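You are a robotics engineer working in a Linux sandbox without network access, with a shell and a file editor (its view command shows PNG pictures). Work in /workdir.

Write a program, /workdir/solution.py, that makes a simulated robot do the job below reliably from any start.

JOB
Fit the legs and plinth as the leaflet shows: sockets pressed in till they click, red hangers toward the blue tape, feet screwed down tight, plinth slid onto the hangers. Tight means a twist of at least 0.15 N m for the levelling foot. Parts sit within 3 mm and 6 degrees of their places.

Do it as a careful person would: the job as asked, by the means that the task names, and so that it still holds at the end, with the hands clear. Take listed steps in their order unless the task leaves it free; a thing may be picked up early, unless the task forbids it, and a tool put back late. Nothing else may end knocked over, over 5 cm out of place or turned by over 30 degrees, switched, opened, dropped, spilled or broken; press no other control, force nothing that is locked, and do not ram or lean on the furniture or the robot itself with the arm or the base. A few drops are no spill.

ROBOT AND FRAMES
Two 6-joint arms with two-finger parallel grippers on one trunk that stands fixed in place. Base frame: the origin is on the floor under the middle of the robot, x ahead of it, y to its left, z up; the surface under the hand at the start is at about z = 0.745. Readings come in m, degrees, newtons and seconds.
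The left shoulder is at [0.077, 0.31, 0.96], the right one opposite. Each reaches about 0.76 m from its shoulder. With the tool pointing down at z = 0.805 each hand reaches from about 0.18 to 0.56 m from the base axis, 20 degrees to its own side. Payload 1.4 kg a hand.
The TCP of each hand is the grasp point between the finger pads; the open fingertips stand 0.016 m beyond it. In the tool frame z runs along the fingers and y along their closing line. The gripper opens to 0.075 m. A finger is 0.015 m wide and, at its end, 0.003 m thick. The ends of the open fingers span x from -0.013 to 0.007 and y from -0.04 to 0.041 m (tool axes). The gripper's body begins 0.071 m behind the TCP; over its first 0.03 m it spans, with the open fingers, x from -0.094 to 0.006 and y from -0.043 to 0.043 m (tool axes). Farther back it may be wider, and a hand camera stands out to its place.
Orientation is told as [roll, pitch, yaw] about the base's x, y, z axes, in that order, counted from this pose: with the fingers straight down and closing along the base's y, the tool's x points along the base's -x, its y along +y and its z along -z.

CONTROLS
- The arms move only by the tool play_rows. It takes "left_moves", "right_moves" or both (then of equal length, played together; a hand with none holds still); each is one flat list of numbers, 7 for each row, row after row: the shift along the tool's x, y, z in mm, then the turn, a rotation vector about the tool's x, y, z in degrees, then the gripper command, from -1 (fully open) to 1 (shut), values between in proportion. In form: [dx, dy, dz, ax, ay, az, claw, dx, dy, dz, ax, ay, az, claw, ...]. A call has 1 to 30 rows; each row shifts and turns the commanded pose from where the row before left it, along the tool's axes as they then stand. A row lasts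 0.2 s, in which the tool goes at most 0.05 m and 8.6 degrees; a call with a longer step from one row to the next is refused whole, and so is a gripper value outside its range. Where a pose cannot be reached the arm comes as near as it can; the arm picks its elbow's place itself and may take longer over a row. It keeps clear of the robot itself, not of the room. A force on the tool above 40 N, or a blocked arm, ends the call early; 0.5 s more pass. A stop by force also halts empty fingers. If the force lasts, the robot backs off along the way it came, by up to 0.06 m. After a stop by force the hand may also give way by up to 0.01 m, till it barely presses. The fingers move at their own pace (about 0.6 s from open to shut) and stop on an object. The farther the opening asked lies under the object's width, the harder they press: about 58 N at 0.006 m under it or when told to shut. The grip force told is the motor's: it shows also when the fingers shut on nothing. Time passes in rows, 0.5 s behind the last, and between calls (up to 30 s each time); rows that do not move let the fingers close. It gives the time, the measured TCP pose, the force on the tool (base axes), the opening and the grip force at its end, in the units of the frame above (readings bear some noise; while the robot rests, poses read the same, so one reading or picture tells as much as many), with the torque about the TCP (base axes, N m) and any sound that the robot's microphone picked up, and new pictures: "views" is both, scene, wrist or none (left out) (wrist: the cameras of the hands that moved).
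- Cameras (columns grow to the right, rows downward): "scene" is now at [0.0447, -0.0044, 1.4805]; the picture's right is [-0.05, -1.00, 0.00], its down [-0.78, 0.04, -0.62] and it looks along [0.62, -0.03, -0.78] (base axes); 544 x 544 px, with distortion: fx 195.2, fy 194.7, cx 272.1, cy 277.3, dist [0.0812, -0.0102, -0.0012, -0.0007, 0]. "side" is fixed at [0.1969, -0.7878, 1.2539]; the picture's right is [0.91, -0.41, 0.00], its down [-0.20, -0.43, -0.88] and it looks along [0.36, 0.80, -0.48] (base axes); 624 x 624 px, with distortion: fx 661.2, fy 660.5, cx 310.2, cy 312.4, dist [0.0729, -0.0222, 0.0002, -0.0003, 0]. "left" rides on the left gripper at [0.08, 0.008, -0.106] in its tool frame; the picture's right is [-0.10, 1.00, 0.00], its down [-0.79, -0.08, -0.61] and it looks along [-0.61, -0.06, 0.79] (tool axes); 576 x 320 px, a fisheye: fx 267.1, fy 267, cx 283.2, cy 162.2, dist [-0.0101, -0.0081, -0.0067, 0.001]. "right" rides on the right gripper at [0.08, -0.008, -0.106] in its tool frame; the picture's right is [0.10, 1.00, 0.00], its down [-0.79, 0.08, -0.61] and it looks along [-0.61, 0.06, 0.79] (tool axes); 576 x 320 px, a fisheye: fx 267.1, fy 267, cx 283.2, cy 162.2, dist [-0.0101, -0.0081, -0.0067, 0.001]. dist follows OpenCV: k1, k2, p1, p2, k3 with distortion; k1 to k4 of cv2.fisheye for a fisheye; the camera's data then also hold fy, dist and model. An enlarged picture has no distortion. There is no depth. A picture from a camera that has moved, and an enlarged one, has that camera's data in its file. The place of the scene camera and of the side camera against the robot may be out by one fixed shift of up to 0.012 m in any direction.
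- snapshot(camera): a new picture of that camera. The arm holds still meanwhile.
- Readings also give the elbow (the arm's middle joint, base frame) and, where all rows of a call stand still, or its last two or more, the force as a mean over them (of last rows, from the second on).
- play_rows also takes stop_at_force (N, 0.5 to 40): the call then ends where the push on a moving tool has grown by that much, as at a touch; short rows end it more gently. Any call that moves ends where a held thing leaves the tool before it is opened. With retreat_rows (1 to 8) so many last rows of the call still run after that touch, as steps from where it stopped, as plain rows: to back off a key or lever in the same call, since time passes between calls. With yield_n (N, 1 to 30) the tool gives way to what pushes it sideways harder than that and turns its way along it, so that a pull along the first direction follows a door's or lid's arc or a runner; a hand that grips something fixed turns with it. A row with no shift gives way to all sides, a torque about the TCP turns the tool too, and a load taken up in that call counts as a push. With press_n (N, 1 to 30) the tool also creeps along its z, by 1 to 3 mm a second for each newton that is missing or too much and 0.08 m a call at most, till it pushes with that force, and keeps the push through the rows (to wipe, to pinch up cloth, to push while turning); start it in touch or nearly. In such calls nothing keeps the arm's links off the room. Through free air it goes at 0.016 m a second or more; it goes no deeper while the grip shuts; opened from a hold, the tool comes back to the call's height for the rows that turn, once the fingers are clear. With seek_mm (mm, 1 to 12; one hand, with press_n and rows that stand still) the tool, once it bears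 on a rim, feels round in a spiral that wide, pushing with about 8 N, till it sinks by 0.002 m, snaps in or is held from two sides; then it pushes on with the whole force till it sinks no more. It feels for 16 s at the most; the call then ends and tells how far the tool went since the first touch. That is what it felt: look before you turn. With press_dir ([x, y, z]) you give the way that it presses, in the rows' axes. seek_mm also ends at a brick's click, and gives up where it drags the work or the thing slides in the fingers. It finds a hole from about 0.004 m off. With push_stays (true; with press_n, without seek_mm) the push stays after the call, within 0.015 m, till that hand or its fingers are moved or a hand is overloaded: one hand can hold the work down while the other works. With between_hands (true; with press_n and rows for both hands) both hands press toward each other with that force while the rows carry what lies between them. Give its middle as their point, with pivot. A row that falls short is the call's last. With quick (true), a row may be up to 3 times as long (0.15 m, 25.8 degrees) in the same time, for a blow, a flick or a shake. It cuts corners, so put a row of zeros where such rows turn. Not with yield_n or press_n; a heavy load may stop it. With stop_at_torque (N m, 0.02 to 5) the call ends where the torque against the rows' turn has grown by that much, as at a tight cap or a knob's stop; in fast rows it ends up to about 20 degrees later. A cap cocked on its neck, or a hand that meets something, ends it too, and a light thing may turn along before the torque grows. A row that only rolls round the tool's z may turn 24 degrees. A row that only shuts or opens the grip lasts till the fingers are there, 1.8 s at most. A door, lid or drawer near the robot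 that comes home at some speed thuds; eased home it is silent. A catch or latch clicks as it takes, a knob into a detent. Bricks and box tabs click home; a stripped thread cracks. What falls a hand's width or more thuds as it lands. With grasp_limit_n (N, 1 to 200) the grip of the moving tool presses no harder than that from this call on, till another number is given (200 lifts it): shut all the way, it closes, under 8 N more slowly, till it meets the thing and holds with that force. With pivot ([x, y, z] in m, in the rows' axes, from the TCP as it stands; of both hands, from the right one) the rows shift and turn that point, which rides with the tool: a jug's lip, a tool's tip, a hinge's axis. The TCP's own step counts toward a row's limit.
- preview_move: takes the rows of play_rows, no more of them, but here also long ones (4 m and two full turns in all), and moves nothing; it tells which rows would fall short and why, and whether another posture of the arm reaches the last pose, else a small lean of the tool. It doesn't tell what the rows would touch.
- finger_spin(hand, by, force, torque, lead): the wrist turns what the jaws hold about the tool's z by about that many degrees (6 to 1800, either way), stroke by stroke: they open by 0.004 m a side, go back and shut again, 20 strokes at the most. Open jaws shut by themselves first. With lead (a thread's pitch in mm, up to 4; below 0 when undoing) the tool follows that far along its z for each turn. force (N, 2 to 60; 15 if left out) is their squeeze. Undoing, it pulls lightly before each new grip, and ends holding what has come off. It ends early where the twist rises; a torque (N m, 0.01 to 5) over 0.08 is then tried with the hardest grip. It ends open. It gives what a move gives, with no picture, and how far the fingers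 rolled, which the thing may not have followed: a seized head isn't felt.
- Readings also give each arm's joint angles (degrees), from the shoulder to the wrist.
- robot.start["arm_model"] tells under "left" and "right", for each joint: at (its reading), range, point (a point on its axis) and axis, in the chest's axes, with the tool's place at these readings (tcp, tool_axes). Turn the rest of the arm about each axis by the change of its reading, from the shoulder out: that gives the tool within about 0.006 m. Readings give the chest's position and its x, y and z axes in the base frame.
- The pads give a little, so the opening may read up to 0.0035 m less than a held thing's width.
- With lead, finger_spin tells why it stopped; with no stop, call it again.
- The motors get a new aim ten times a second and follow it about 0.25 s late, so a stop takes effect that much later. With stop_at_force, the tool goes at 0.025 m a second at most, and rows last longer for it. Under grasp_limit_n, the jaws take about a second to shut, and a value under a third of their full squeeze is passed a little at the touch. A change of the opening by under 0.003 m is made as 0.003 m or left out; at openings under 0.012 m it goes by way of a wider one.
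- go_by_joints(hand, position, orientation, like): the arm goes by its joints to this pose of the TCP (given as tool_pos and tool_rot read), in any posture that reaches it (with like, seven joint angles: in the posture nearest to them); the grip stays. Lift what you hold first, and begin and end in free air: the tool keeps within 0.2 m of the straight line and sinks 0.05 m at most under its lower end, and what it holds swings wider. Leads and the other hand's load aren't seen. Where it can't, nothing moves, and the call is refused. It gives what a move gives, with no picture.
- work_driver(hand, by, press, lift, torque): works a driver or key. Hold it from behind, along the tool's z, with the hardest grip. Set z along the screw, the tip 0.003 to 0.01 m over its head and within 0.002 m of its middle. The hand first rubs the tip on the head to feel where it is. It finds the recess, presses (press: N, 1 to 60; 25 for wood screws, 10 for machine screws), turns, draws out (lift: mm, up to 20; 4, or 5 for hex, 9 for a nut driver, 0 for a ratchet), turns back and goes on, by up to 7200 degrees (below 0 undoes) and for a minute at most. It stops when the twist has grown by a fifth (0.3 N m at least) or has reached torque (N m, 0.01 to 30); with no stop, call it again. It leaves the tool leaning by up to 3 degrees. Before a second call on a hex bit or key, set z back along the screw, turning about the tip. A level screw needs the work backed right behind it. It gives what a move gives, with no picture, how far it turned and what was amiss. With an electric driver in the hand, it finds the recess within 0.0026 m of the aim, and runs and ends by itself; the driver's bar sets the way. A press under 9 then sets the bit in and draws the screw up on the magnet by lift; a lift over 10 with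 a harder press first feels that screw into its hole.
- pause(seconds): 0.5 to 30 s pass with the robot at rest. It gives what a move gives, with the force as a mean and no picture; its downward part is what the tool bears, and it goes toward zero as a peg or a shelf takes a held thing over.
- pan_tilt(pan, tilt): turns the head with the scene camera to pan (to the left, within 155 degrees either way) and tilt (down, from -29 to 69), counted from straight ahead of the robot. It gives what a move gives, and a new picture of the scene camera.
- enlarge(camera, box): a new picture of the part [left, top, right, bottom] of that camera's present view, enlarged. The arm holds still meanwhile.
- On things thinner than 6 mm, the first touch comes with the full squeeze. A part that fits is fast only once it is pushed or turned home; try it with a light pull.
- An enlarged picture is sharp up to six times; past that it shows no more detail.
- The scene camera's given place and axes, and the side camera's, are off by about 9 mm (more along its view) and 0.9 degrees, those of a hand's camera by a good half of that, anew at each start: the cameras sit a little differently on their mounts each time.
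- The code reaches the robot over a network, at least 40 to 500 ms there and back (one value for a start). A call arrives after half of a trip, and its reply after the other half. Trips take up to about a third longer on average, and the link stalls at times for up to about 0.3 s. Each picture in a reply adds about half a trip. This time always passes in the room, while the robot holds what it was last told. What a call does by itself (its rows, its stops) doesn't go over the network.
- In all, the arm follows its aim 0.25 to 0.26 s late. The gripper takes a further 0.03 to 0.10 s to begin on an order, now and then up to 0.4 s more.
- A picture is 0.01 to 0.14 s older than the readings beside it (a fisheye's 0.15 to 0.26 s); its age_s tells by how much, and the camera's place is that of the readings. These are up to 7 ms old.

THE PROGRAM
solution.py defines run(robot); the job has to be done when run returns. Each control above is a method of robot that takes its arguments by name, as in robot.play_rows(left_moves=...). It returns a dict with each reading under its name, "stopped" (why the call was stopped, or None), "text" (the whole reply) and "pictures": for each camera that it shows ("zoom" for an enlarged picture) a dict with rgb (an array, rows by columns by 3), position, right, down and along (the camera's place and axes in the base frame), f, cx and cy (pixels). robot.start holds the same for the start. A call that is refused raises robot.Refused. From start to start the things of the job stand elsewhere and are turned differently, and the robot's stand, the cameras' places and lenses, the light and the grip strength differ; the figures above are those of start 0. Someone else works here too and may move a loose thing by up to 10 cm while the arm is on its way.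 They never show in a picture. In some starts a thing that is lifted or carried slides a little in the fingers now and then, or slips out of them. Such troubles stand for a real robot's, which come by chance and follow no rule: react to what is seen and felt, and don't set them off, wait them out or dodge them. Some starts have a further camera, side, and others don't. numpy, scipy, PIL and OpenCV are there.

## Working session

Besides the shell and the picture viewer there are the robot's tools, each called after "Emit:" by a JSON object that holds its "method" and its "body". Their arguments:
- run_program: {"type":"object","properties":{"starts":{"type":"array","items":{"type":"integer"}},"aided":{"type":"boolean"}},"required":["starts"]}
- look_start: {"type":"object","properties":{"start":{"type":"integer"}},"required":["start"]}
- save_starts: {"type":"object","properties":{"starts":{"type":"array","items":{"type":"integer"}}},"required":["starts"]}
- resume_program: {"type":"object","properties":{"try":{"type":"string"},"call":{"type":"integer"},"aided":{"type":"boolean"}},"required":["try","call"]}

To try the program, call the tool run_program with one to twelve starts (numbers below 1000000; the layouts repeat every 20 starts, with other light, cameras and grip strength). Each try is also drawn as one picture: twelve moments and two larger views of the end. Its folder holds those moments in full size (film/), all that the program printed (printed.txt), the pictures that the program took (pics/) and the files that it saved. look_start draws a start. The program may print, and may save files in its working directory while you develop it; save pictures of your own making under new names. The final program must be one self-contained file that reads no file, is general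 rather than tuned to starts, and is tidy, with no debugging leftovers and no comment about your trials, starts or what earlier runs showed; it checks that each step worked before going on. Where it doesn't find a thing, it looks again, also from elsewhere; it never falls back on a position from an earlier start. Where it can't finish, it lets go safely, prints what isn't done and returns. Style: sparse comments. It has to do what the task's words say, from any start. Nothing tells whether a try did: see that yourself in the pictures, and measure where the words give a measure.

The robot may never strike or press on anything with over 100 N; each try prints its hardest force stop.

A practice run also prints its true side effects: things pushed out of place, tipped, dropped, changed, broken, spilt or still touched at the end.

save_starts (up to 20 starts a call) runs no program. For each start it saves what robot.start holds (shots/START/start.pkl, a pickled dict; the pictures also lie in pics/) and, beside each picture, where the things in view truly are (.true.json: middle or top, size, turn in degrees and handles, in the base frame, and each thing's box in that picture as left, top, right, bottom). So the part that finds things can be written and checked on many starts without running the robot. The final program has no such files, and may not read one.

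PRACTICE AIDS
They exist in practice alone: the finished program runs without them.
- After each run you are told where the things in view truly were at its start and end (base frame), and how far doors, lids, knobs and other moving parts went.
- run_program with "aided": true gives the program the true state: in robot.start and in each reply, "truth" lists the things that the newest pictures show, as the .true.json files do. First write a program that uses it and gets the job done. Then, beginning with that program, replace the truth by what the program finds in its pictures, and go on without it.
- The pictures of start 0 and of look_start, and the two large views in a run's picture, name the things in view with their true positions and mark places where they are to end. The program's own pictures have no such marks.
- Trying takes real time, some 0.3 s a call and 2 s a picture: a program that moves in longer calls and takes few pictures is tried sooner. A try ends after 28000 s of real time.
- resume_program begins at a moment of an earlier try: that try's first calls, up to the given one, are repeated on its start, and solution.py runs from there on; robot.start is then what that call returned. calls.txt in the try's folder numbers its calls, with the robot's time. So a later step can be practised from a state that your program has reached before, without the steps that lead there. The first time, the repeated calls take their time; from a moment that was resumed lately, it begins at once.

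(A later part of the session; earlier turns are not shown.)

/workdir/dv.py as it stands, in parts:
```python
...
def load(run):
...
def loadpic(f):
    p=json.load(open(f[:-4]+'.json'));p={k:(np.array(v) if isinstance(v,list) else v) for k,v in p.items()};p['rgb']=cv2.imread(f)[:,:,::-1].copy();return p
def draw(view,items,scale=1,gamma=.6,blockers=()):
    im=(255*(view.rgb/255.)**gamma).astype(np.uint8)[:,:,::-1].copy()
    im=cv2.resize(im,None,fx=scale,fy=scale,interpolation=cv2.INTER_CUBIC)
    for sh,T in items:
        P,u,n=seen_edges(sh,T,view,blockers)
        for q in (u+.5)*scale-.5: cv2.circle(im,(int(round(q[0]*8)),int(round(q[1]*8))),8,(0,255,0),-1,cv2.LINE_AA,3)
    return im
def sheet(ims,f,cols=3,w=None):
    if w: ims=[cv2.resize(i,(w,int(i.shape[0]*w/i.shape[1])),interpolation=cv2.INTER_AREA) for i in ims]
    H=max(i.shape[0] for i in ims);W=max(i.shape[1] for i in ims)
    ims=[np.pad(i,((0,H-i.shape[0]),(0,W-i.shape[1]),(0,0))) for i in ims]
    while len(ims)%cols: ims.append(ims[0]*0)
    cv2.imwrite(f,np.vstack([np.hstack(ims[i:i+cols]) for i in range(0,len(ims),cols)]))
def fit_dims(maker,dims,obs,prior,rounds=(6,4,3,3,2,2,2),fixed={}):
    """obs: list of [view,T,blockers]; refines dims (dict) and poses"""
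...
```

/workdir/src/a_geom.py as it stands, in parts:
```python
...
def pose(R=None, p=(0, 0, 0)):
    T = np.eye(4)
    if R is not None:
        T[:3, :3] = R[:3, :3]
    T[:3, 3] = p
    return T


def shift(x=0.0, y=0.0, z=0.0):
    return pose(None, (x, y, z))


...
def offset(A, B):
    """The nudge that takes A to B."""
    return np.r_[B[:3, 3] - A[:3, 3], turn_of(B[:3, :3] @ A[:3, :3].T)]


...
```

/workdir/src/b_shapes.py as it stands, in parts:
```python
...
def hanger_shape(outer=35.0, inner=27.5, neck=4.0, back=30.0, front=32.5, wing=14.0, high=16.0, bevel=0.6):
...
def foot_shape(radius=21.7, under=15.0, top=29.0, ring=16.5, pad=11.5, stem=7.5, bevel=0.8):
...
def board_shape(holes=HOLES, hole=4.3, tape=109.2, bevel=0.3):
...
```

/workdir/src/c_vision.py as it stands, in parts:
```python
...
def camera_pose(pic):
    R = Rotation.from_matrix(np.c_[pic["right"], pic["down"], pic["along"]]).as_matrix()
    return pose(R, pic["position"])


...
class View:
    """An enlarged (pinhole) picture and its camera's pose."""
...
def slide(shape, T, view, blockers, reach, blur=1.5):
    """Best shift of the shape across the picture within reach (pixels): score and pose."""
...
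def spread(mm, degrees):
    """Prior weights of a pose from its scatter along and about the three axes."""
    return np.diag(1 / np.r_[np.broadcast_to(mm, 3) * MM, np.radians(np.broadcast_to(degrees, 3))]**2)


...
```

View /workdir/pics/a.png

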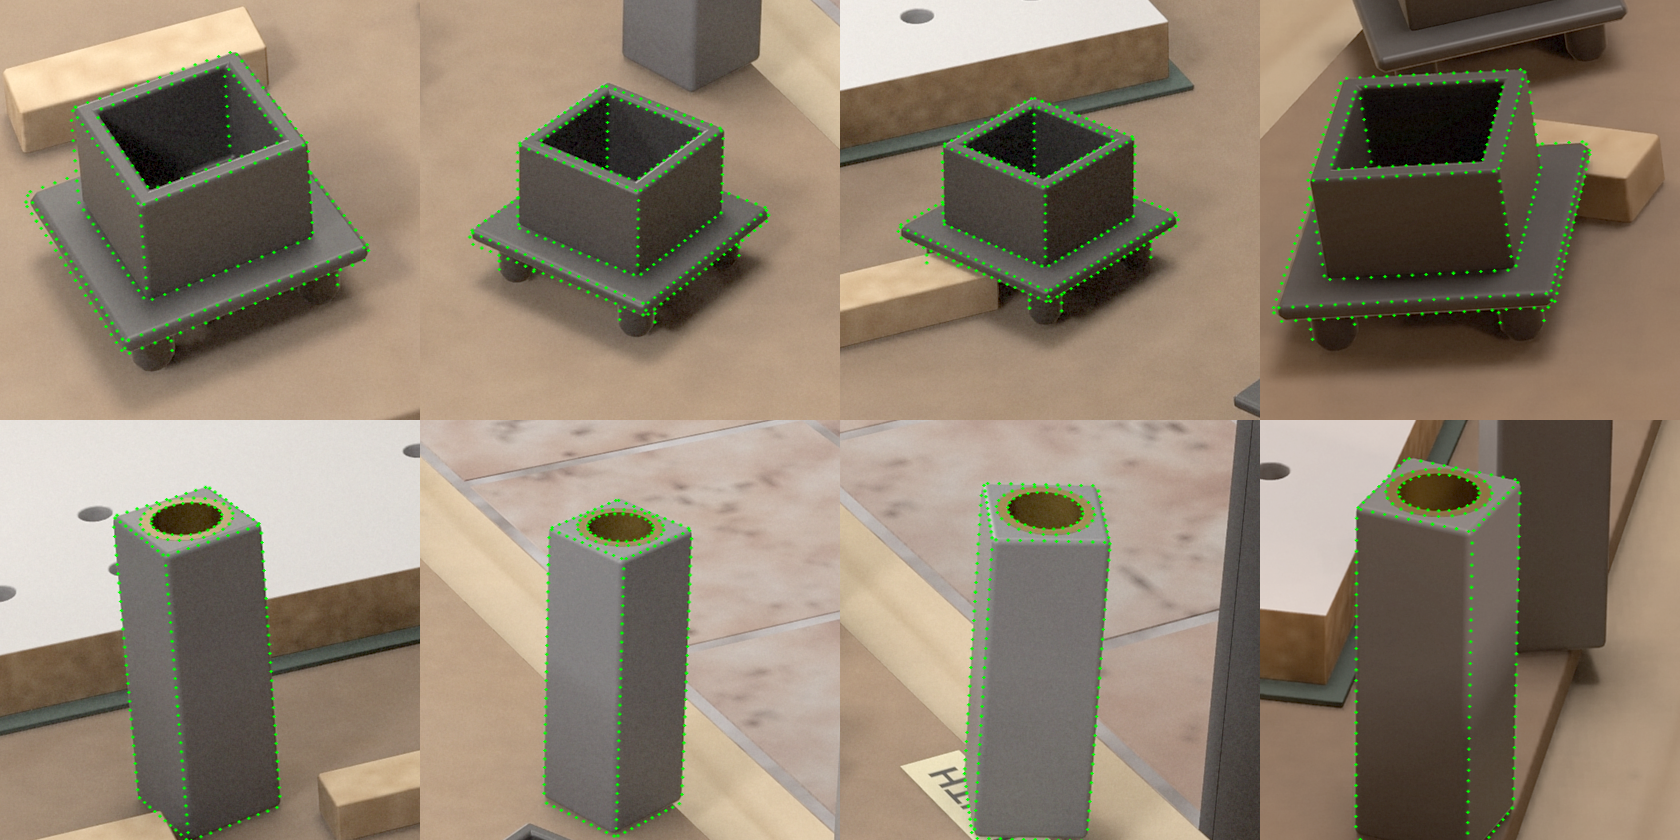

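```bash
cd /workdir; cat > t9.py <<'E'
from dv import *
rec=load('008_start0');p=rec[0]['pictures']['zoom'];v=View(p,camera_pose(p))
B=pose(rot('z',-94),[.517,-.01,.774]);bs=board_shape()
sc,T=max((slide(bs,B@rot('z',a),v,(),60,3) for a in(-1,0,1)),key=lambda a:a[0]);f=fit(bs,T,[v],spread(20,2),reaches=(10,8,6,4,3,2,2));print(f.support,offset(B,f.T))
C=B@inv(f.T)@v.T
v6=View(loadpic('runs/002_start0/pics/006_zoom.png'),C);v8=View(loadpic('runs/002_start0/pics/008_zoom.png'),C)
ho=[];fo=[]
for c,y in(([.383,-.244,.754],-170),([.453,-.301,.754],-27)):
    sh=hanger_shape();T=pose(rot('z',y),c)@shift(0,-.0075,0);sc,T=slide(sh,T,v6,(),25,2);ho.append([v6,fit(sh,T,[v6],spread(1,1),reaches=(8,6,4)).T,()])
for v,c in((v6,[.357,-.317,.754]),(v8,[.599,-.224,.754]),(v8,[.519,-.223,.754]),(v8,[.518,-.303,.754])):
    sh=foot_shape();T=pose(None,c);sc,T=slide(sh,T,v,(),25,2);fo.append([v,fit(sh,T,[v],spread(1,1),reaches=(8,6,4)).T,()])
dh=fit_dims(hanger_shape,dict(outer=35,inner=27.5,neck=4,back=30,front=32.5,wing=14,bevel=.6),ho,spread(2,1))
df=fit_dims(foot_shape,dict(radius=21.7,under=15,ring=16.5,pad=11.5,bevel=.8),fo,spread(2,1))
print([o[1][:3,3] for o in ho+fo])
sheet([draw(v6,[(hanger_shape(**dh),o[1]) for o in ho]+[(foot_shape(**df),fo[0][1])],1.5),draw(v8,[(foot_shape(**df),o[1]) for o in fo[1:]],1.5)],'pics/a.png',2)
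E
python3 t9.py
```

```text
1.0 [ 0.0126 -0.0166  0.007  -0.0064 -0.0028 -0.0078]
{'outer': 34.9, 'inner': 26.62, 'neck': 4.23, 'back': 29.51, 'front': 32.79, 'wing': 13.8, 'bevel': 1.1} sd [0.1108 0.112  0.0795 0.1646 0.1678 0.0717 0.1249] support [0.88 0.9 ]
{'radius': 21.14, 'under': 13.98, 'ring': 16.96, 'pad': 12.0, 'bevel': 2.17} sd [0.0603 0.1121 0.0473 0.0473 0.1688] support [0.89 0.88 0.86 0.89]
[array([ 0.3821, -0.2339,  0.7527]), array([ 0.4501, -0.3057,  0.7527]), array([ 0.3565, -0.3159,  0.7544]), array([ 0.5978, -0.2227,  0.7545]), array([ 0.5181, -0.222 ,  0.7547]), array([ 0.517 , -0.3019,  0.7549])]
```

View /workdir/pics/a.png

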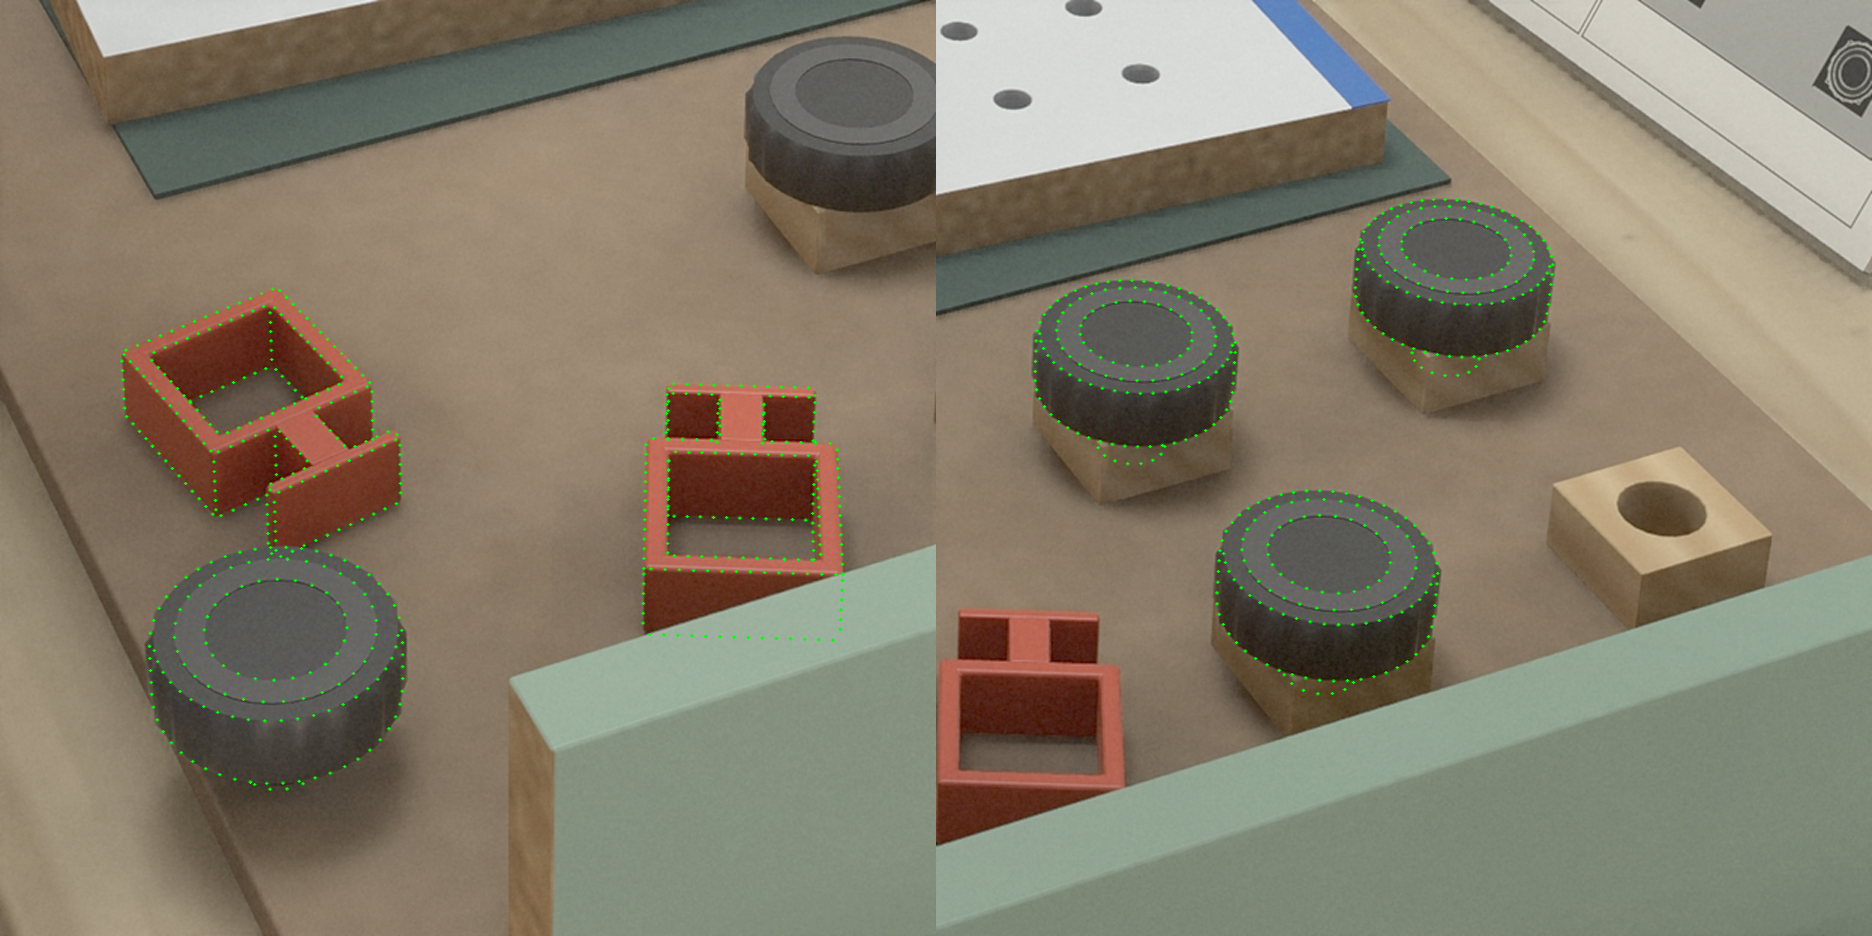

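```bash
cd /workdir; ls; wc -l src/*.py exp/*.py *.py
```

```text
dev.py
dv.py
exp
inspect0.py
kin0.py
mk.sh
mont.py
pics
runs
shots
solution.py
src
start0
survey.py
t1.py
t2.py
t3.py
t4.py
t5.py
t6.py
t7.py
t8.py
t9.py
   99 src/a_geom.py
  122 src/b_shapes.py
  176 src/c_vision.py
   68 exp/base.py
   16 exp/e1.py
   20 exp/e2.py
   12 exp/e3.py
   13 exp/e4.py
   23 exp/e5.py
   24 dev.py
   46 dv.py
    6 inspect0.py
   25 kin0.py
   11 mont.py
   91 solution.py
   12 survey.py
   20 t1.py
   38 t2.py
   42 t3.py
   15 t4.py
    9 t5.py
   15 t6.py
   18 t7.py
   18 t8.py
   15 t9.py
  954 total
```

```bash
cd /workdir; cat src/a_geom.py src/b_shapes.py src/c_vision.py
```

```text
"""Fits sockets, posts, hangers, feet and the plinth to an upturned unit floor."""
import itertools
import math

import cv2
import numpy as np
from scipy.optimize import least_squares
from scipy.spatial.transform import Rotation

MM = 0.001
UP = np.array([0.0, 0.0, 1.0])
TABLE_Z, TRAY_Z, BOARD_Z = 0.745, 0.754, 0.774


class Trouble(Exception):
    """A step did not work."""


# ---------------------------------------------------------------- poses

def unit(v):
    v = np.asarray(v, float)
    return v / np.maximum(np.linalg.norm(v, axis=-1, keepdims=True), 1e-12)


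def size(v):
    return float(np.linalg.norm(v))


def turn(vector):
    return cv2.Rodrigues(np.asarray(vector, float))[0]


def turn_of(R):
    return Rotation.from_matrix(R[:3, :3]).as_rotvec()


def pose(R=None, p=(0, 0, 0)):
    T = np.eye(4)
    if R is not None:
        T[:3, :3] = R[:3, :3]
    T[:3, 3] = p
    return T


def shift(x=0.0, y=0.0, z=0.0):
    return pose(None, (x, y, z))


def rot(axis, degrees):
    c, s = math.cos(math.radians(degrees)), math.sin(math.radians(degrees))
    i, j = {"x": (1, 2), "y": (2, 0), "z": (0, 1)}[axis]
    T = np.eye(4)
    T[i, i], T[i, j], T[j, i], T[j, j] = c, -s, s, c
    return T


def inv(T):
    return pose(T[:3, :3].T, -T[:3, :3].T @ T[:3, 3])


def apply(T, P):
    return np.asarray(P, float) @ T[:3, :3].T + T[:3, 3]


def moved(T, v):
    return pose(T, T[:3, 3] + v)


def raised(T, dz):
    return moved(T, UP * dz)


def nudged(T, x):
    """T shifted by x[:3] and turned about its own origin by x[3:], in the outer axes."""
    return pose(turn(x[3:]) @ T[:3, :3], T[:3, 3] + x[:3])


def offset(A, B):
    """The nudge that takes A to B."""
    return np.r_[B[:3, 3] - A[:3, 3], turn_of(B[:3, :3] @ A[:3, :3].T)]


def angle(a, b):
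    return math.degrees(math.acos(np.clip(unit(a) @ unit(b), -1, 1)))


def yaw_of(T):
    return math.degrees(math.atan2(T[1, 0] - T[0, 1], T[0, 0] + T[1, 1]))


def wrap(degrees, period=360):
    return (degrees + period / 2) % period - period / 2


def level(T):
    return pose(rot("z", yaw_of(T)), T[:3, 3])


# ---------------------------------------------------------------- shapes (given in mm)

def rect(x0, x1, y0, y1):
    return np.array([[x0, y0], [x1, y0], [x1, y1], [x0, y1]], float)


def square(side):
    return rect(-side / 2, side / 2, -side / 2, side / 2)


def circle(radius, x=0.0, y=0.0, n=32):
    a = np.arange(n) * 2 * math.pi / n
    return np.c_[x + radius * np.cos(a), y + radius * np.sin(a)]


class Shape:
    """Edge samples to look for in pictures, and convex solids that hide them."""

    def __init__(self, step):
        self.step, self.rows, self.solids, self.boxes = step, [], [], []

    def edge(self, a, b, n1, n2, bevel=0.0, smooth=False):
        a, b = np.array(a, float), np.array(b, float)
        n = max(1, round(size(b - a) / self.step))
        for t in (np.arange(n) + 0.5) / n:
            self.rows.append(np.r_[(a + t * (b - a)) * MM, unit(b - a), n1, n2, bevel * MM, smooth])

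    def outline(self, poly, z, up=None, bevel=0.0):
        """The rim of a prism's end face, or with no `up` a line drawn on a top face."""
        for a, b in zip(poly, np.roll(poly, -1, 0)):
            side = unit([b[1] - a[1], a[0] - b[0], 0])
            self.edge([*a, z], [*b, z], UP * (up or 1), side if up else UP, bevel)

    def prism(self, poly, z0, z1, bevel=0.0, ends=(True, True)):
        """Counter-clockwise for an outer wall, clockwise for a hole."""
        for wanted, z, up in zip(ends, (z0, z1), (-1, 1)):
            if wanted:
                self.outline(poly, z, up, bevel)
        for a, b, c in zip(np.roll(poly, 1, 0), poly, np.roll(poly, -1, 0)):
            n1, n2 = unit([b[1] - a[1], a[0] - b[0], 0]), unit([c[1] - b[1], b[0] - c[0], 0])
            smooth, convex = n1 @ n2 > 0.7, np.cross(n1, n2)[2] > 0
            self.edge([*b, z0 + bevel], [*b, z1 - bevel], n1, n2, bevel * (convex and not smooth), smooth)

    def solid(self, poly, z0, z1):
        side = unit((np.roll(poly, -1, 0) - poly) @ [[0, -1], [1, 0]])
        planes = np.c_[side, np.zeros(len(poly)), (side * poly).sum(1) * MM]
        self.solids.append(np.r_[planes, [[0, 0, 1, z1 * MM], [0, 0, -1, -z0 * MM]]])
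        self.boxes.append(np.r_[np.c_[poly, np.full(len(poly), z0)], np.c_[poly, np.full(len(poly), z1)]] * MM)

    def block(self, poly, z0, z1, bevel=0.0, ends=(True, True)):
        self.prism(poly, z0, z1, bevel, ends)
        self.solid(poly[::max(1, len(poly) // 16)], z0, z1)

    def walls(self, outer, inner, z0, z1):
        o, i = outer / 2, inner / 2
        for r in ((-o, o, i, o), (-o, o, -o, -i), (i, o, -o, o), (-o, -i, -o, o)):
            self.solid(rect(*r), z0, z1)

    def done(self):
        rows = np.array(self.rows)
        self.points, self.tangents, self.n1, self.n2 = (rows[:, i:i + 3] for i in (0, 3, 6, 9))
        self.bevel, self.smooth = rows[:, 12:13], rows[:, 13] > 0
        if self.boxes:
            self.corners = np.concatenate(self.boxes)
            self.middle = (self.corners.min(0) + self.corners.max(0)) / 2
        return self


def socket_shape(flange=4.0, top=26.0, outer=35.0, inner=27.5, peg=4.0, bevel=0.8):
    s = Shape(2.5)
    s.block(square(50), 0, flange, bevel)
    s.prism(square(outer), flange, top, bevel, (False, True))
    s.outline(square(outer), flange)
    s.prism(square(inner)[::-1], flange, top, bevel, (False, True))
    s.walls(outer, inner, flange, top)
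    for x, y in square(34):
        s.block(circle(peg, x, y, 12), -9, 0, 0, (False, False))
    return s.done()


def post_shape(ring=11.0, bore=8.5, bevel=1.0):
    s = Shape(2.5)
    s.block(square(26), 0, 78, bevel)
    s.outline(circle(ring, n=24), 78)
    s.outline(circle(bore, n=24), 78)
    return s.done()


def hanger_shape(outer=35.0, inner=27.5, neck=4.0, back=30.0, front=32.5, wing=14.0, high=16.0, bevel=0.6):
    s, o = Shape(2.5), outer / 2
    half = [(o, -o), (o, o), (neck, o), (neck, back), (wing, back), (wing, front)]
    s.prism(np.array(half + [(-x, y) for x, y in half[::-1]]), 0, high, bevel)
    s.prism(square(inner)[::-1], 0, high, bevel)
    s.walls(outer, inner, 0, high)
    s.solid(rect(-neck, neck, o - 2, back + 2), 0, high)
    s.solid(rect(-wing, wing, back, front), 0, high)
    return s.done()


def foot_shape(radius=21.7, under=15.0, top=29.0, ring=16.5, pad=11.5, stem=7.5, bevel=0.8):
    s = Shape(2.5)
    s.block(circle(radius, n=48), under, top, bevel)
    s.outline(circle(ring), top)
    s.outline(circle(pad, n=24), top)
    s.block(circle(stem, n=16), 0, under, 0, (True, False))
    return s.done()


SEATS = np.array([[85, 51.3], [-85, 51.3], [85, -75.2], [-85, -75.2]])
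HOLES = np.array([seat + corner for seat in SEATS for corner in square(34)])


def board_shape(holes=HOLES, hole=4.3, tape=109.2, bevel=0.3):
    s = Shape(6)
    s.outline(rect(-134, 134, -120, 120), 0, 1, bevel)
    s.solid(rect(-134, 134, -120, 120), -18, 0)
    s.edge([-134, tape, 0], [134, tape, 0], UP, UP)
    for x, y in holes:
        s.outline(circle(hole / math.cos(math.pi / 12), x, y, 12), 0)
    return s.done()


# ---------------------------------------------------------------- fitting shapes to pictures

def camera_pose(pic):
    R = Rotation.from_matrix(np.c_[pic["right"], pic["down"], pic["along"]]).as_matrix()
    return pose(R, pic["position"])


def pixels(pic, C):
    """Where points given in the camera's axes lie in one of its plain, distorted pictures."""
    k = pic["dist"]
    if pic["model"] == "fisheye":
        r = np.maximum(np.hypot(C[:, 0], C[:, 1]), 1e-9)
        t = np.minimum(np.arctan2(r, C[:, 2]), 1.3)
        xy = C[:, :2] * (t * (1 + k[0] * t**2 + k[1] * t**4 + k[2] * t**6 + k[3] * t**8) / r)[:, None]
    else:
        xy = C[:, :2] / C[:, 2:]
        r2 = np.minimum((xy**2).sum(1, keepdims=True), 4)
        xy = xy * (1 + k[0] * r2 + k[1] * r2**2)
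    return xy * [pic["f"], pic["fy"]] + [pic["cx"], pic["cy"]]


def sample(image, u):
    flat = u.reshape(len(u), -1, 2).astype(np.float32)
    out = cv2.remap(image, flat[..., 0], flat[..., 1], cv2.INTER_LINEAR, borderMode=cv2.BORDER_REPLICATE)
    return out.reshape(u.shape[:-1] + image.shape[2:])


class View:
    """An enlarged (pinhole) picture and its camera's pose."""

    def __init__(self, pic, T):
        self.T, self.f, self.centre = T, pic["f"], np.array([pic["cx"], pic["cy"]])
        self.rgb = np.asarray(pic["rgb"], np.float32)
        self.tone = np.log(cv2.GaussianBlur(self.rgb, (0, 0), 0.9) + 30)
        self.limit = np.array(self.rgb.shape[1::-1]) - 1
        self.edges = {}

    def project(self, P):
        C = apply(inv(self.T), P)
        return C[..., :2] / np.maximum(C[..., 2:], 1e-3) * self.f + self.centre

    def rays(self, u):
        xy = (np.asarray(u, float) - self.centre) / self.f
        return np.concatenate([xy, np.ones_like(xy[..., :1])], -1) @ self.T[:3, :3].T

    def on_plane(self, u, z):
        d = self.rays(u)
        return self.T[:3, 3] + d * (z - self.T[2, 3]) / d[..., 2:]

    def inside(self, u, margin=3):
        return ((u > margin) & (u < self.limit - margin)).all(-1)

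    def edge_maps(self, blur):
        """Edge strength from 0 to 1 in eight directions."""
        if blur not in self.edges:
            gx, gy = (cv2.Sobel(self.tone, -1, i, 1 - i, scale=0.125) for i in (1, 0))
            xx, xy, yy = (cv2.GaussianBlur((a * b).mean(2), (0, 0), 0.8) for a, b in ((gx, gx), (gx, gy), (gy, gy)))
            maps = []
            for a in np.arange(8) * math.pi / 8:
                c, s = math.cos(2 * a), math.sin(2 * a)
                along = np.maximum((xx - yy) * c + 2 * xy * s - 0.6 * (xx + yy), 0) / 0.4
                maps.append(cv2.GaussianBlur(along / (xx + yy + 0.02**2), (0, 0), blur))
            self.edges[blur] = np.array(maps)
        return self.edges[blur]


def hidden(P, eye, solids, grow):
    """Which of the points P lie behind one of the convex solids."""
    out = np.zeros(len(P), bool)
    for planes in solids:
        start = P @ planes[:, :3].T - planes[:, 3] - grow
        rate = (eye - P) @ planes[:, :3].T
        t = -start / np.where(np.abs(rate) < 1e-12, 1e-12, rate)
        enter = np.where(rate < 0, t, 0).max(1)
        out |= np.maximum(enter, 0) < np.where(rate >= 0, t, 1).min(1)
    return out


def seen_edges(shape, T, view, blockers=()):
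    """The visible edge samples: points (shape's axes), pixels and picture normals."""
    eye = apply(inv(T), view.T[:3, 3])
    sight = unit(eye - shape.points)
    f1, f2 = (shape.n1 * sight).sum(1) > 0, (shape.n2 * sight).sum(1) > 0
    keep = np.where(shape.smooth, f1 ^ f2, f1 | f2)
    corner = (shape.n1 + shape.n2)[keep]
    out = unit(np.cross(shape.tangents[keep], sight[keep]))
    out *= np.sign((out * corner).sum(1, keepdims=True))
    out = np.where((f1 & f2)[keep, None], unit(corner), out)
    P, D = shape.points[keep] + shape.bevel[keep] * (out - corner), shape.tangents[keep]
    W = apply(T, P)
    u = view.project(W)
    keep = view.inside(u) & ~hidden(P, eye, shape.solids, -0.55 * MM)
    for solids, B, grow in blockers:
        back = inv(B)
        keep &= ~hidden(apply(back, W), apply(back, view.T[:3, 3]), solids, grow)
    d = unit(view.project(apply(T, P[keep] + D[keep] * 1e-4)) - u[keep])
    return P[keep], u[keep], d[:, ::-1] * [1, -1]


def find_edges(view, u, normal, reach):
    """Offsets along the normals to the likeliest edges, and how clear these are."""
    s = np.arange(-reach - 1.5, reach + 1.6, 0.5)
    along = normal[:, None, None, ::-1] * [1, -1] * np.array([-1.5, 0, 1.5])[:, None]
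    profile = sample(view.tone, u[:, None, None] + normal[:, None, None] * s[:, None, None] + along).mean(2)
    g = np.sqrt(((profile[:, 2:] - profile[:, :-2])**2).mean(2))
    low, mid, high = g[:, :-2], g[:, 1:-1], g[:, 2:]
    s = s[2:-2]
    clear = mid**2 / (mid**2 + 0.015**2) * ((mid >= low) & (mid > high))
    best = (clear * mid**0.3 * np.exp(-(s / reach)**2)).argmax(1)
    low, mid, high, clear = (a[np.arange(len(u)), best] for a in (low, mid, high, clear))
    return s[best] + 0.25 * np.clip((high - low) / np.maximum(2 * mid - low - high, 1e-9), -1, 1), clear


def slide(shape, T, view, blockers, reach, blur=1.5):
    """Best shift of the shape across the picture within reach (pixels): score and pose."""
    P, u, normal = seen_edges(shape, T, view, blockers)
    if len(P) < 12:
        return 0.0, T
    pick = slice(None, None, max(1, len(P) // 150))
    maps, step = view.edge_maps(blur), max(1, int(blur))
    way = np.round(np.arctan2(normal[pick, 1], normal[pick, 0]) / math.pi * 8).astype(int) % 8
    s = np.arange(-int(reach / step), int(reach / step) + 1) * step
    x, y = (np.clip(np.round(u[pick, i, None] + s).astype(int), 0, view.limit[i]) for i in (0, 1))
    score = maps[way[:, None, None], y[:, :, None], x[:, None, :]].mean(0)
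    score *= 1 - 0.15 * (s[:, None]**2 + s**2) / reach**2
    j, i = np.unravel_index(score.argmax(), score.shape)
    depth = apply(inv(view.T) @ T, P.mean(0))[2]
    return float(score[j, i]), moved(T, view.T[:3, :2] @ [s[i], s[j]] * depth / view.f)


class Fit:
    """A fitted pose, the share of its visible edges that the pictures bear out, and their number."""

    def __init__(self, T, support=0.0, count=0, weight=None):
        self.T, self.support, self.count, self.weight = T, support, count, weight

    def good(self, support=0.55, count=25):
        return self.support >= support and self.count >= count


def spread(mm, degrees):
    """Prior weights of a pose from its scatter along and about the three axes."""
    return np.diag(1 / np.r_[np.broadcast_to(mm, 3) * MM, np.radians(np.broadcast_to(degrees, 3))]**2)


def fit(shape, T, views, prior, blockers=(), anchor=None, reaches=(6, 4, 3, 2, 2)):
    """Draws the shape's edges onto those in the views; the prior ties it to the anchor pose."""
    anchor = T if anchor is None else anchor
    result = Fit(T)
    for reach in reaches:
        marks = []
        for view in views:
            P, u, normal = seen_edges(shape, T, view, blockers)
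            if len(P):
                gap, clear = find_edges(view, u, normal, reach)
                marks.append((view, P, u + normal * gap[:, None], normal, clear))
        if not marks:
            return Fit(T)
        for _ in range(3):
            H, b, hits = prior.copy(), prior @ offset(T, anchor), []
            for view, P, goal, normal, clear in marks:
                W = apply(T, P)
                C = apply(inv(view.T), W)
                miss = ((goal - view.project(W)) * normal).sum(1)
                g = np.c_[normal, -(normal * C[:, :2]).sum(1) / C[:, 2]] * view.f / C[:, 2:] @ view.T[:3, :3].T
                J = np.c_[g, np.cross(W - T[:3, 3], g)]
                w = clear / (1 + (miss / (0.35 * reach))**2)**2
                H += J.T @ (J * w[:, None])
                b += J.T @ (miss * w)
                hits.append(np.minimum(1, 1.5 * clear) * (np.abs(miss) < 1 + 0.25 * MM * view.f / C[:, 2]))
            T = nudged(T, np.linalg.solve(H, b))
        hits = np.concatenate(hits)
        result = Fit(T, float(hits.mean()), len(hits), H)
    return result
```

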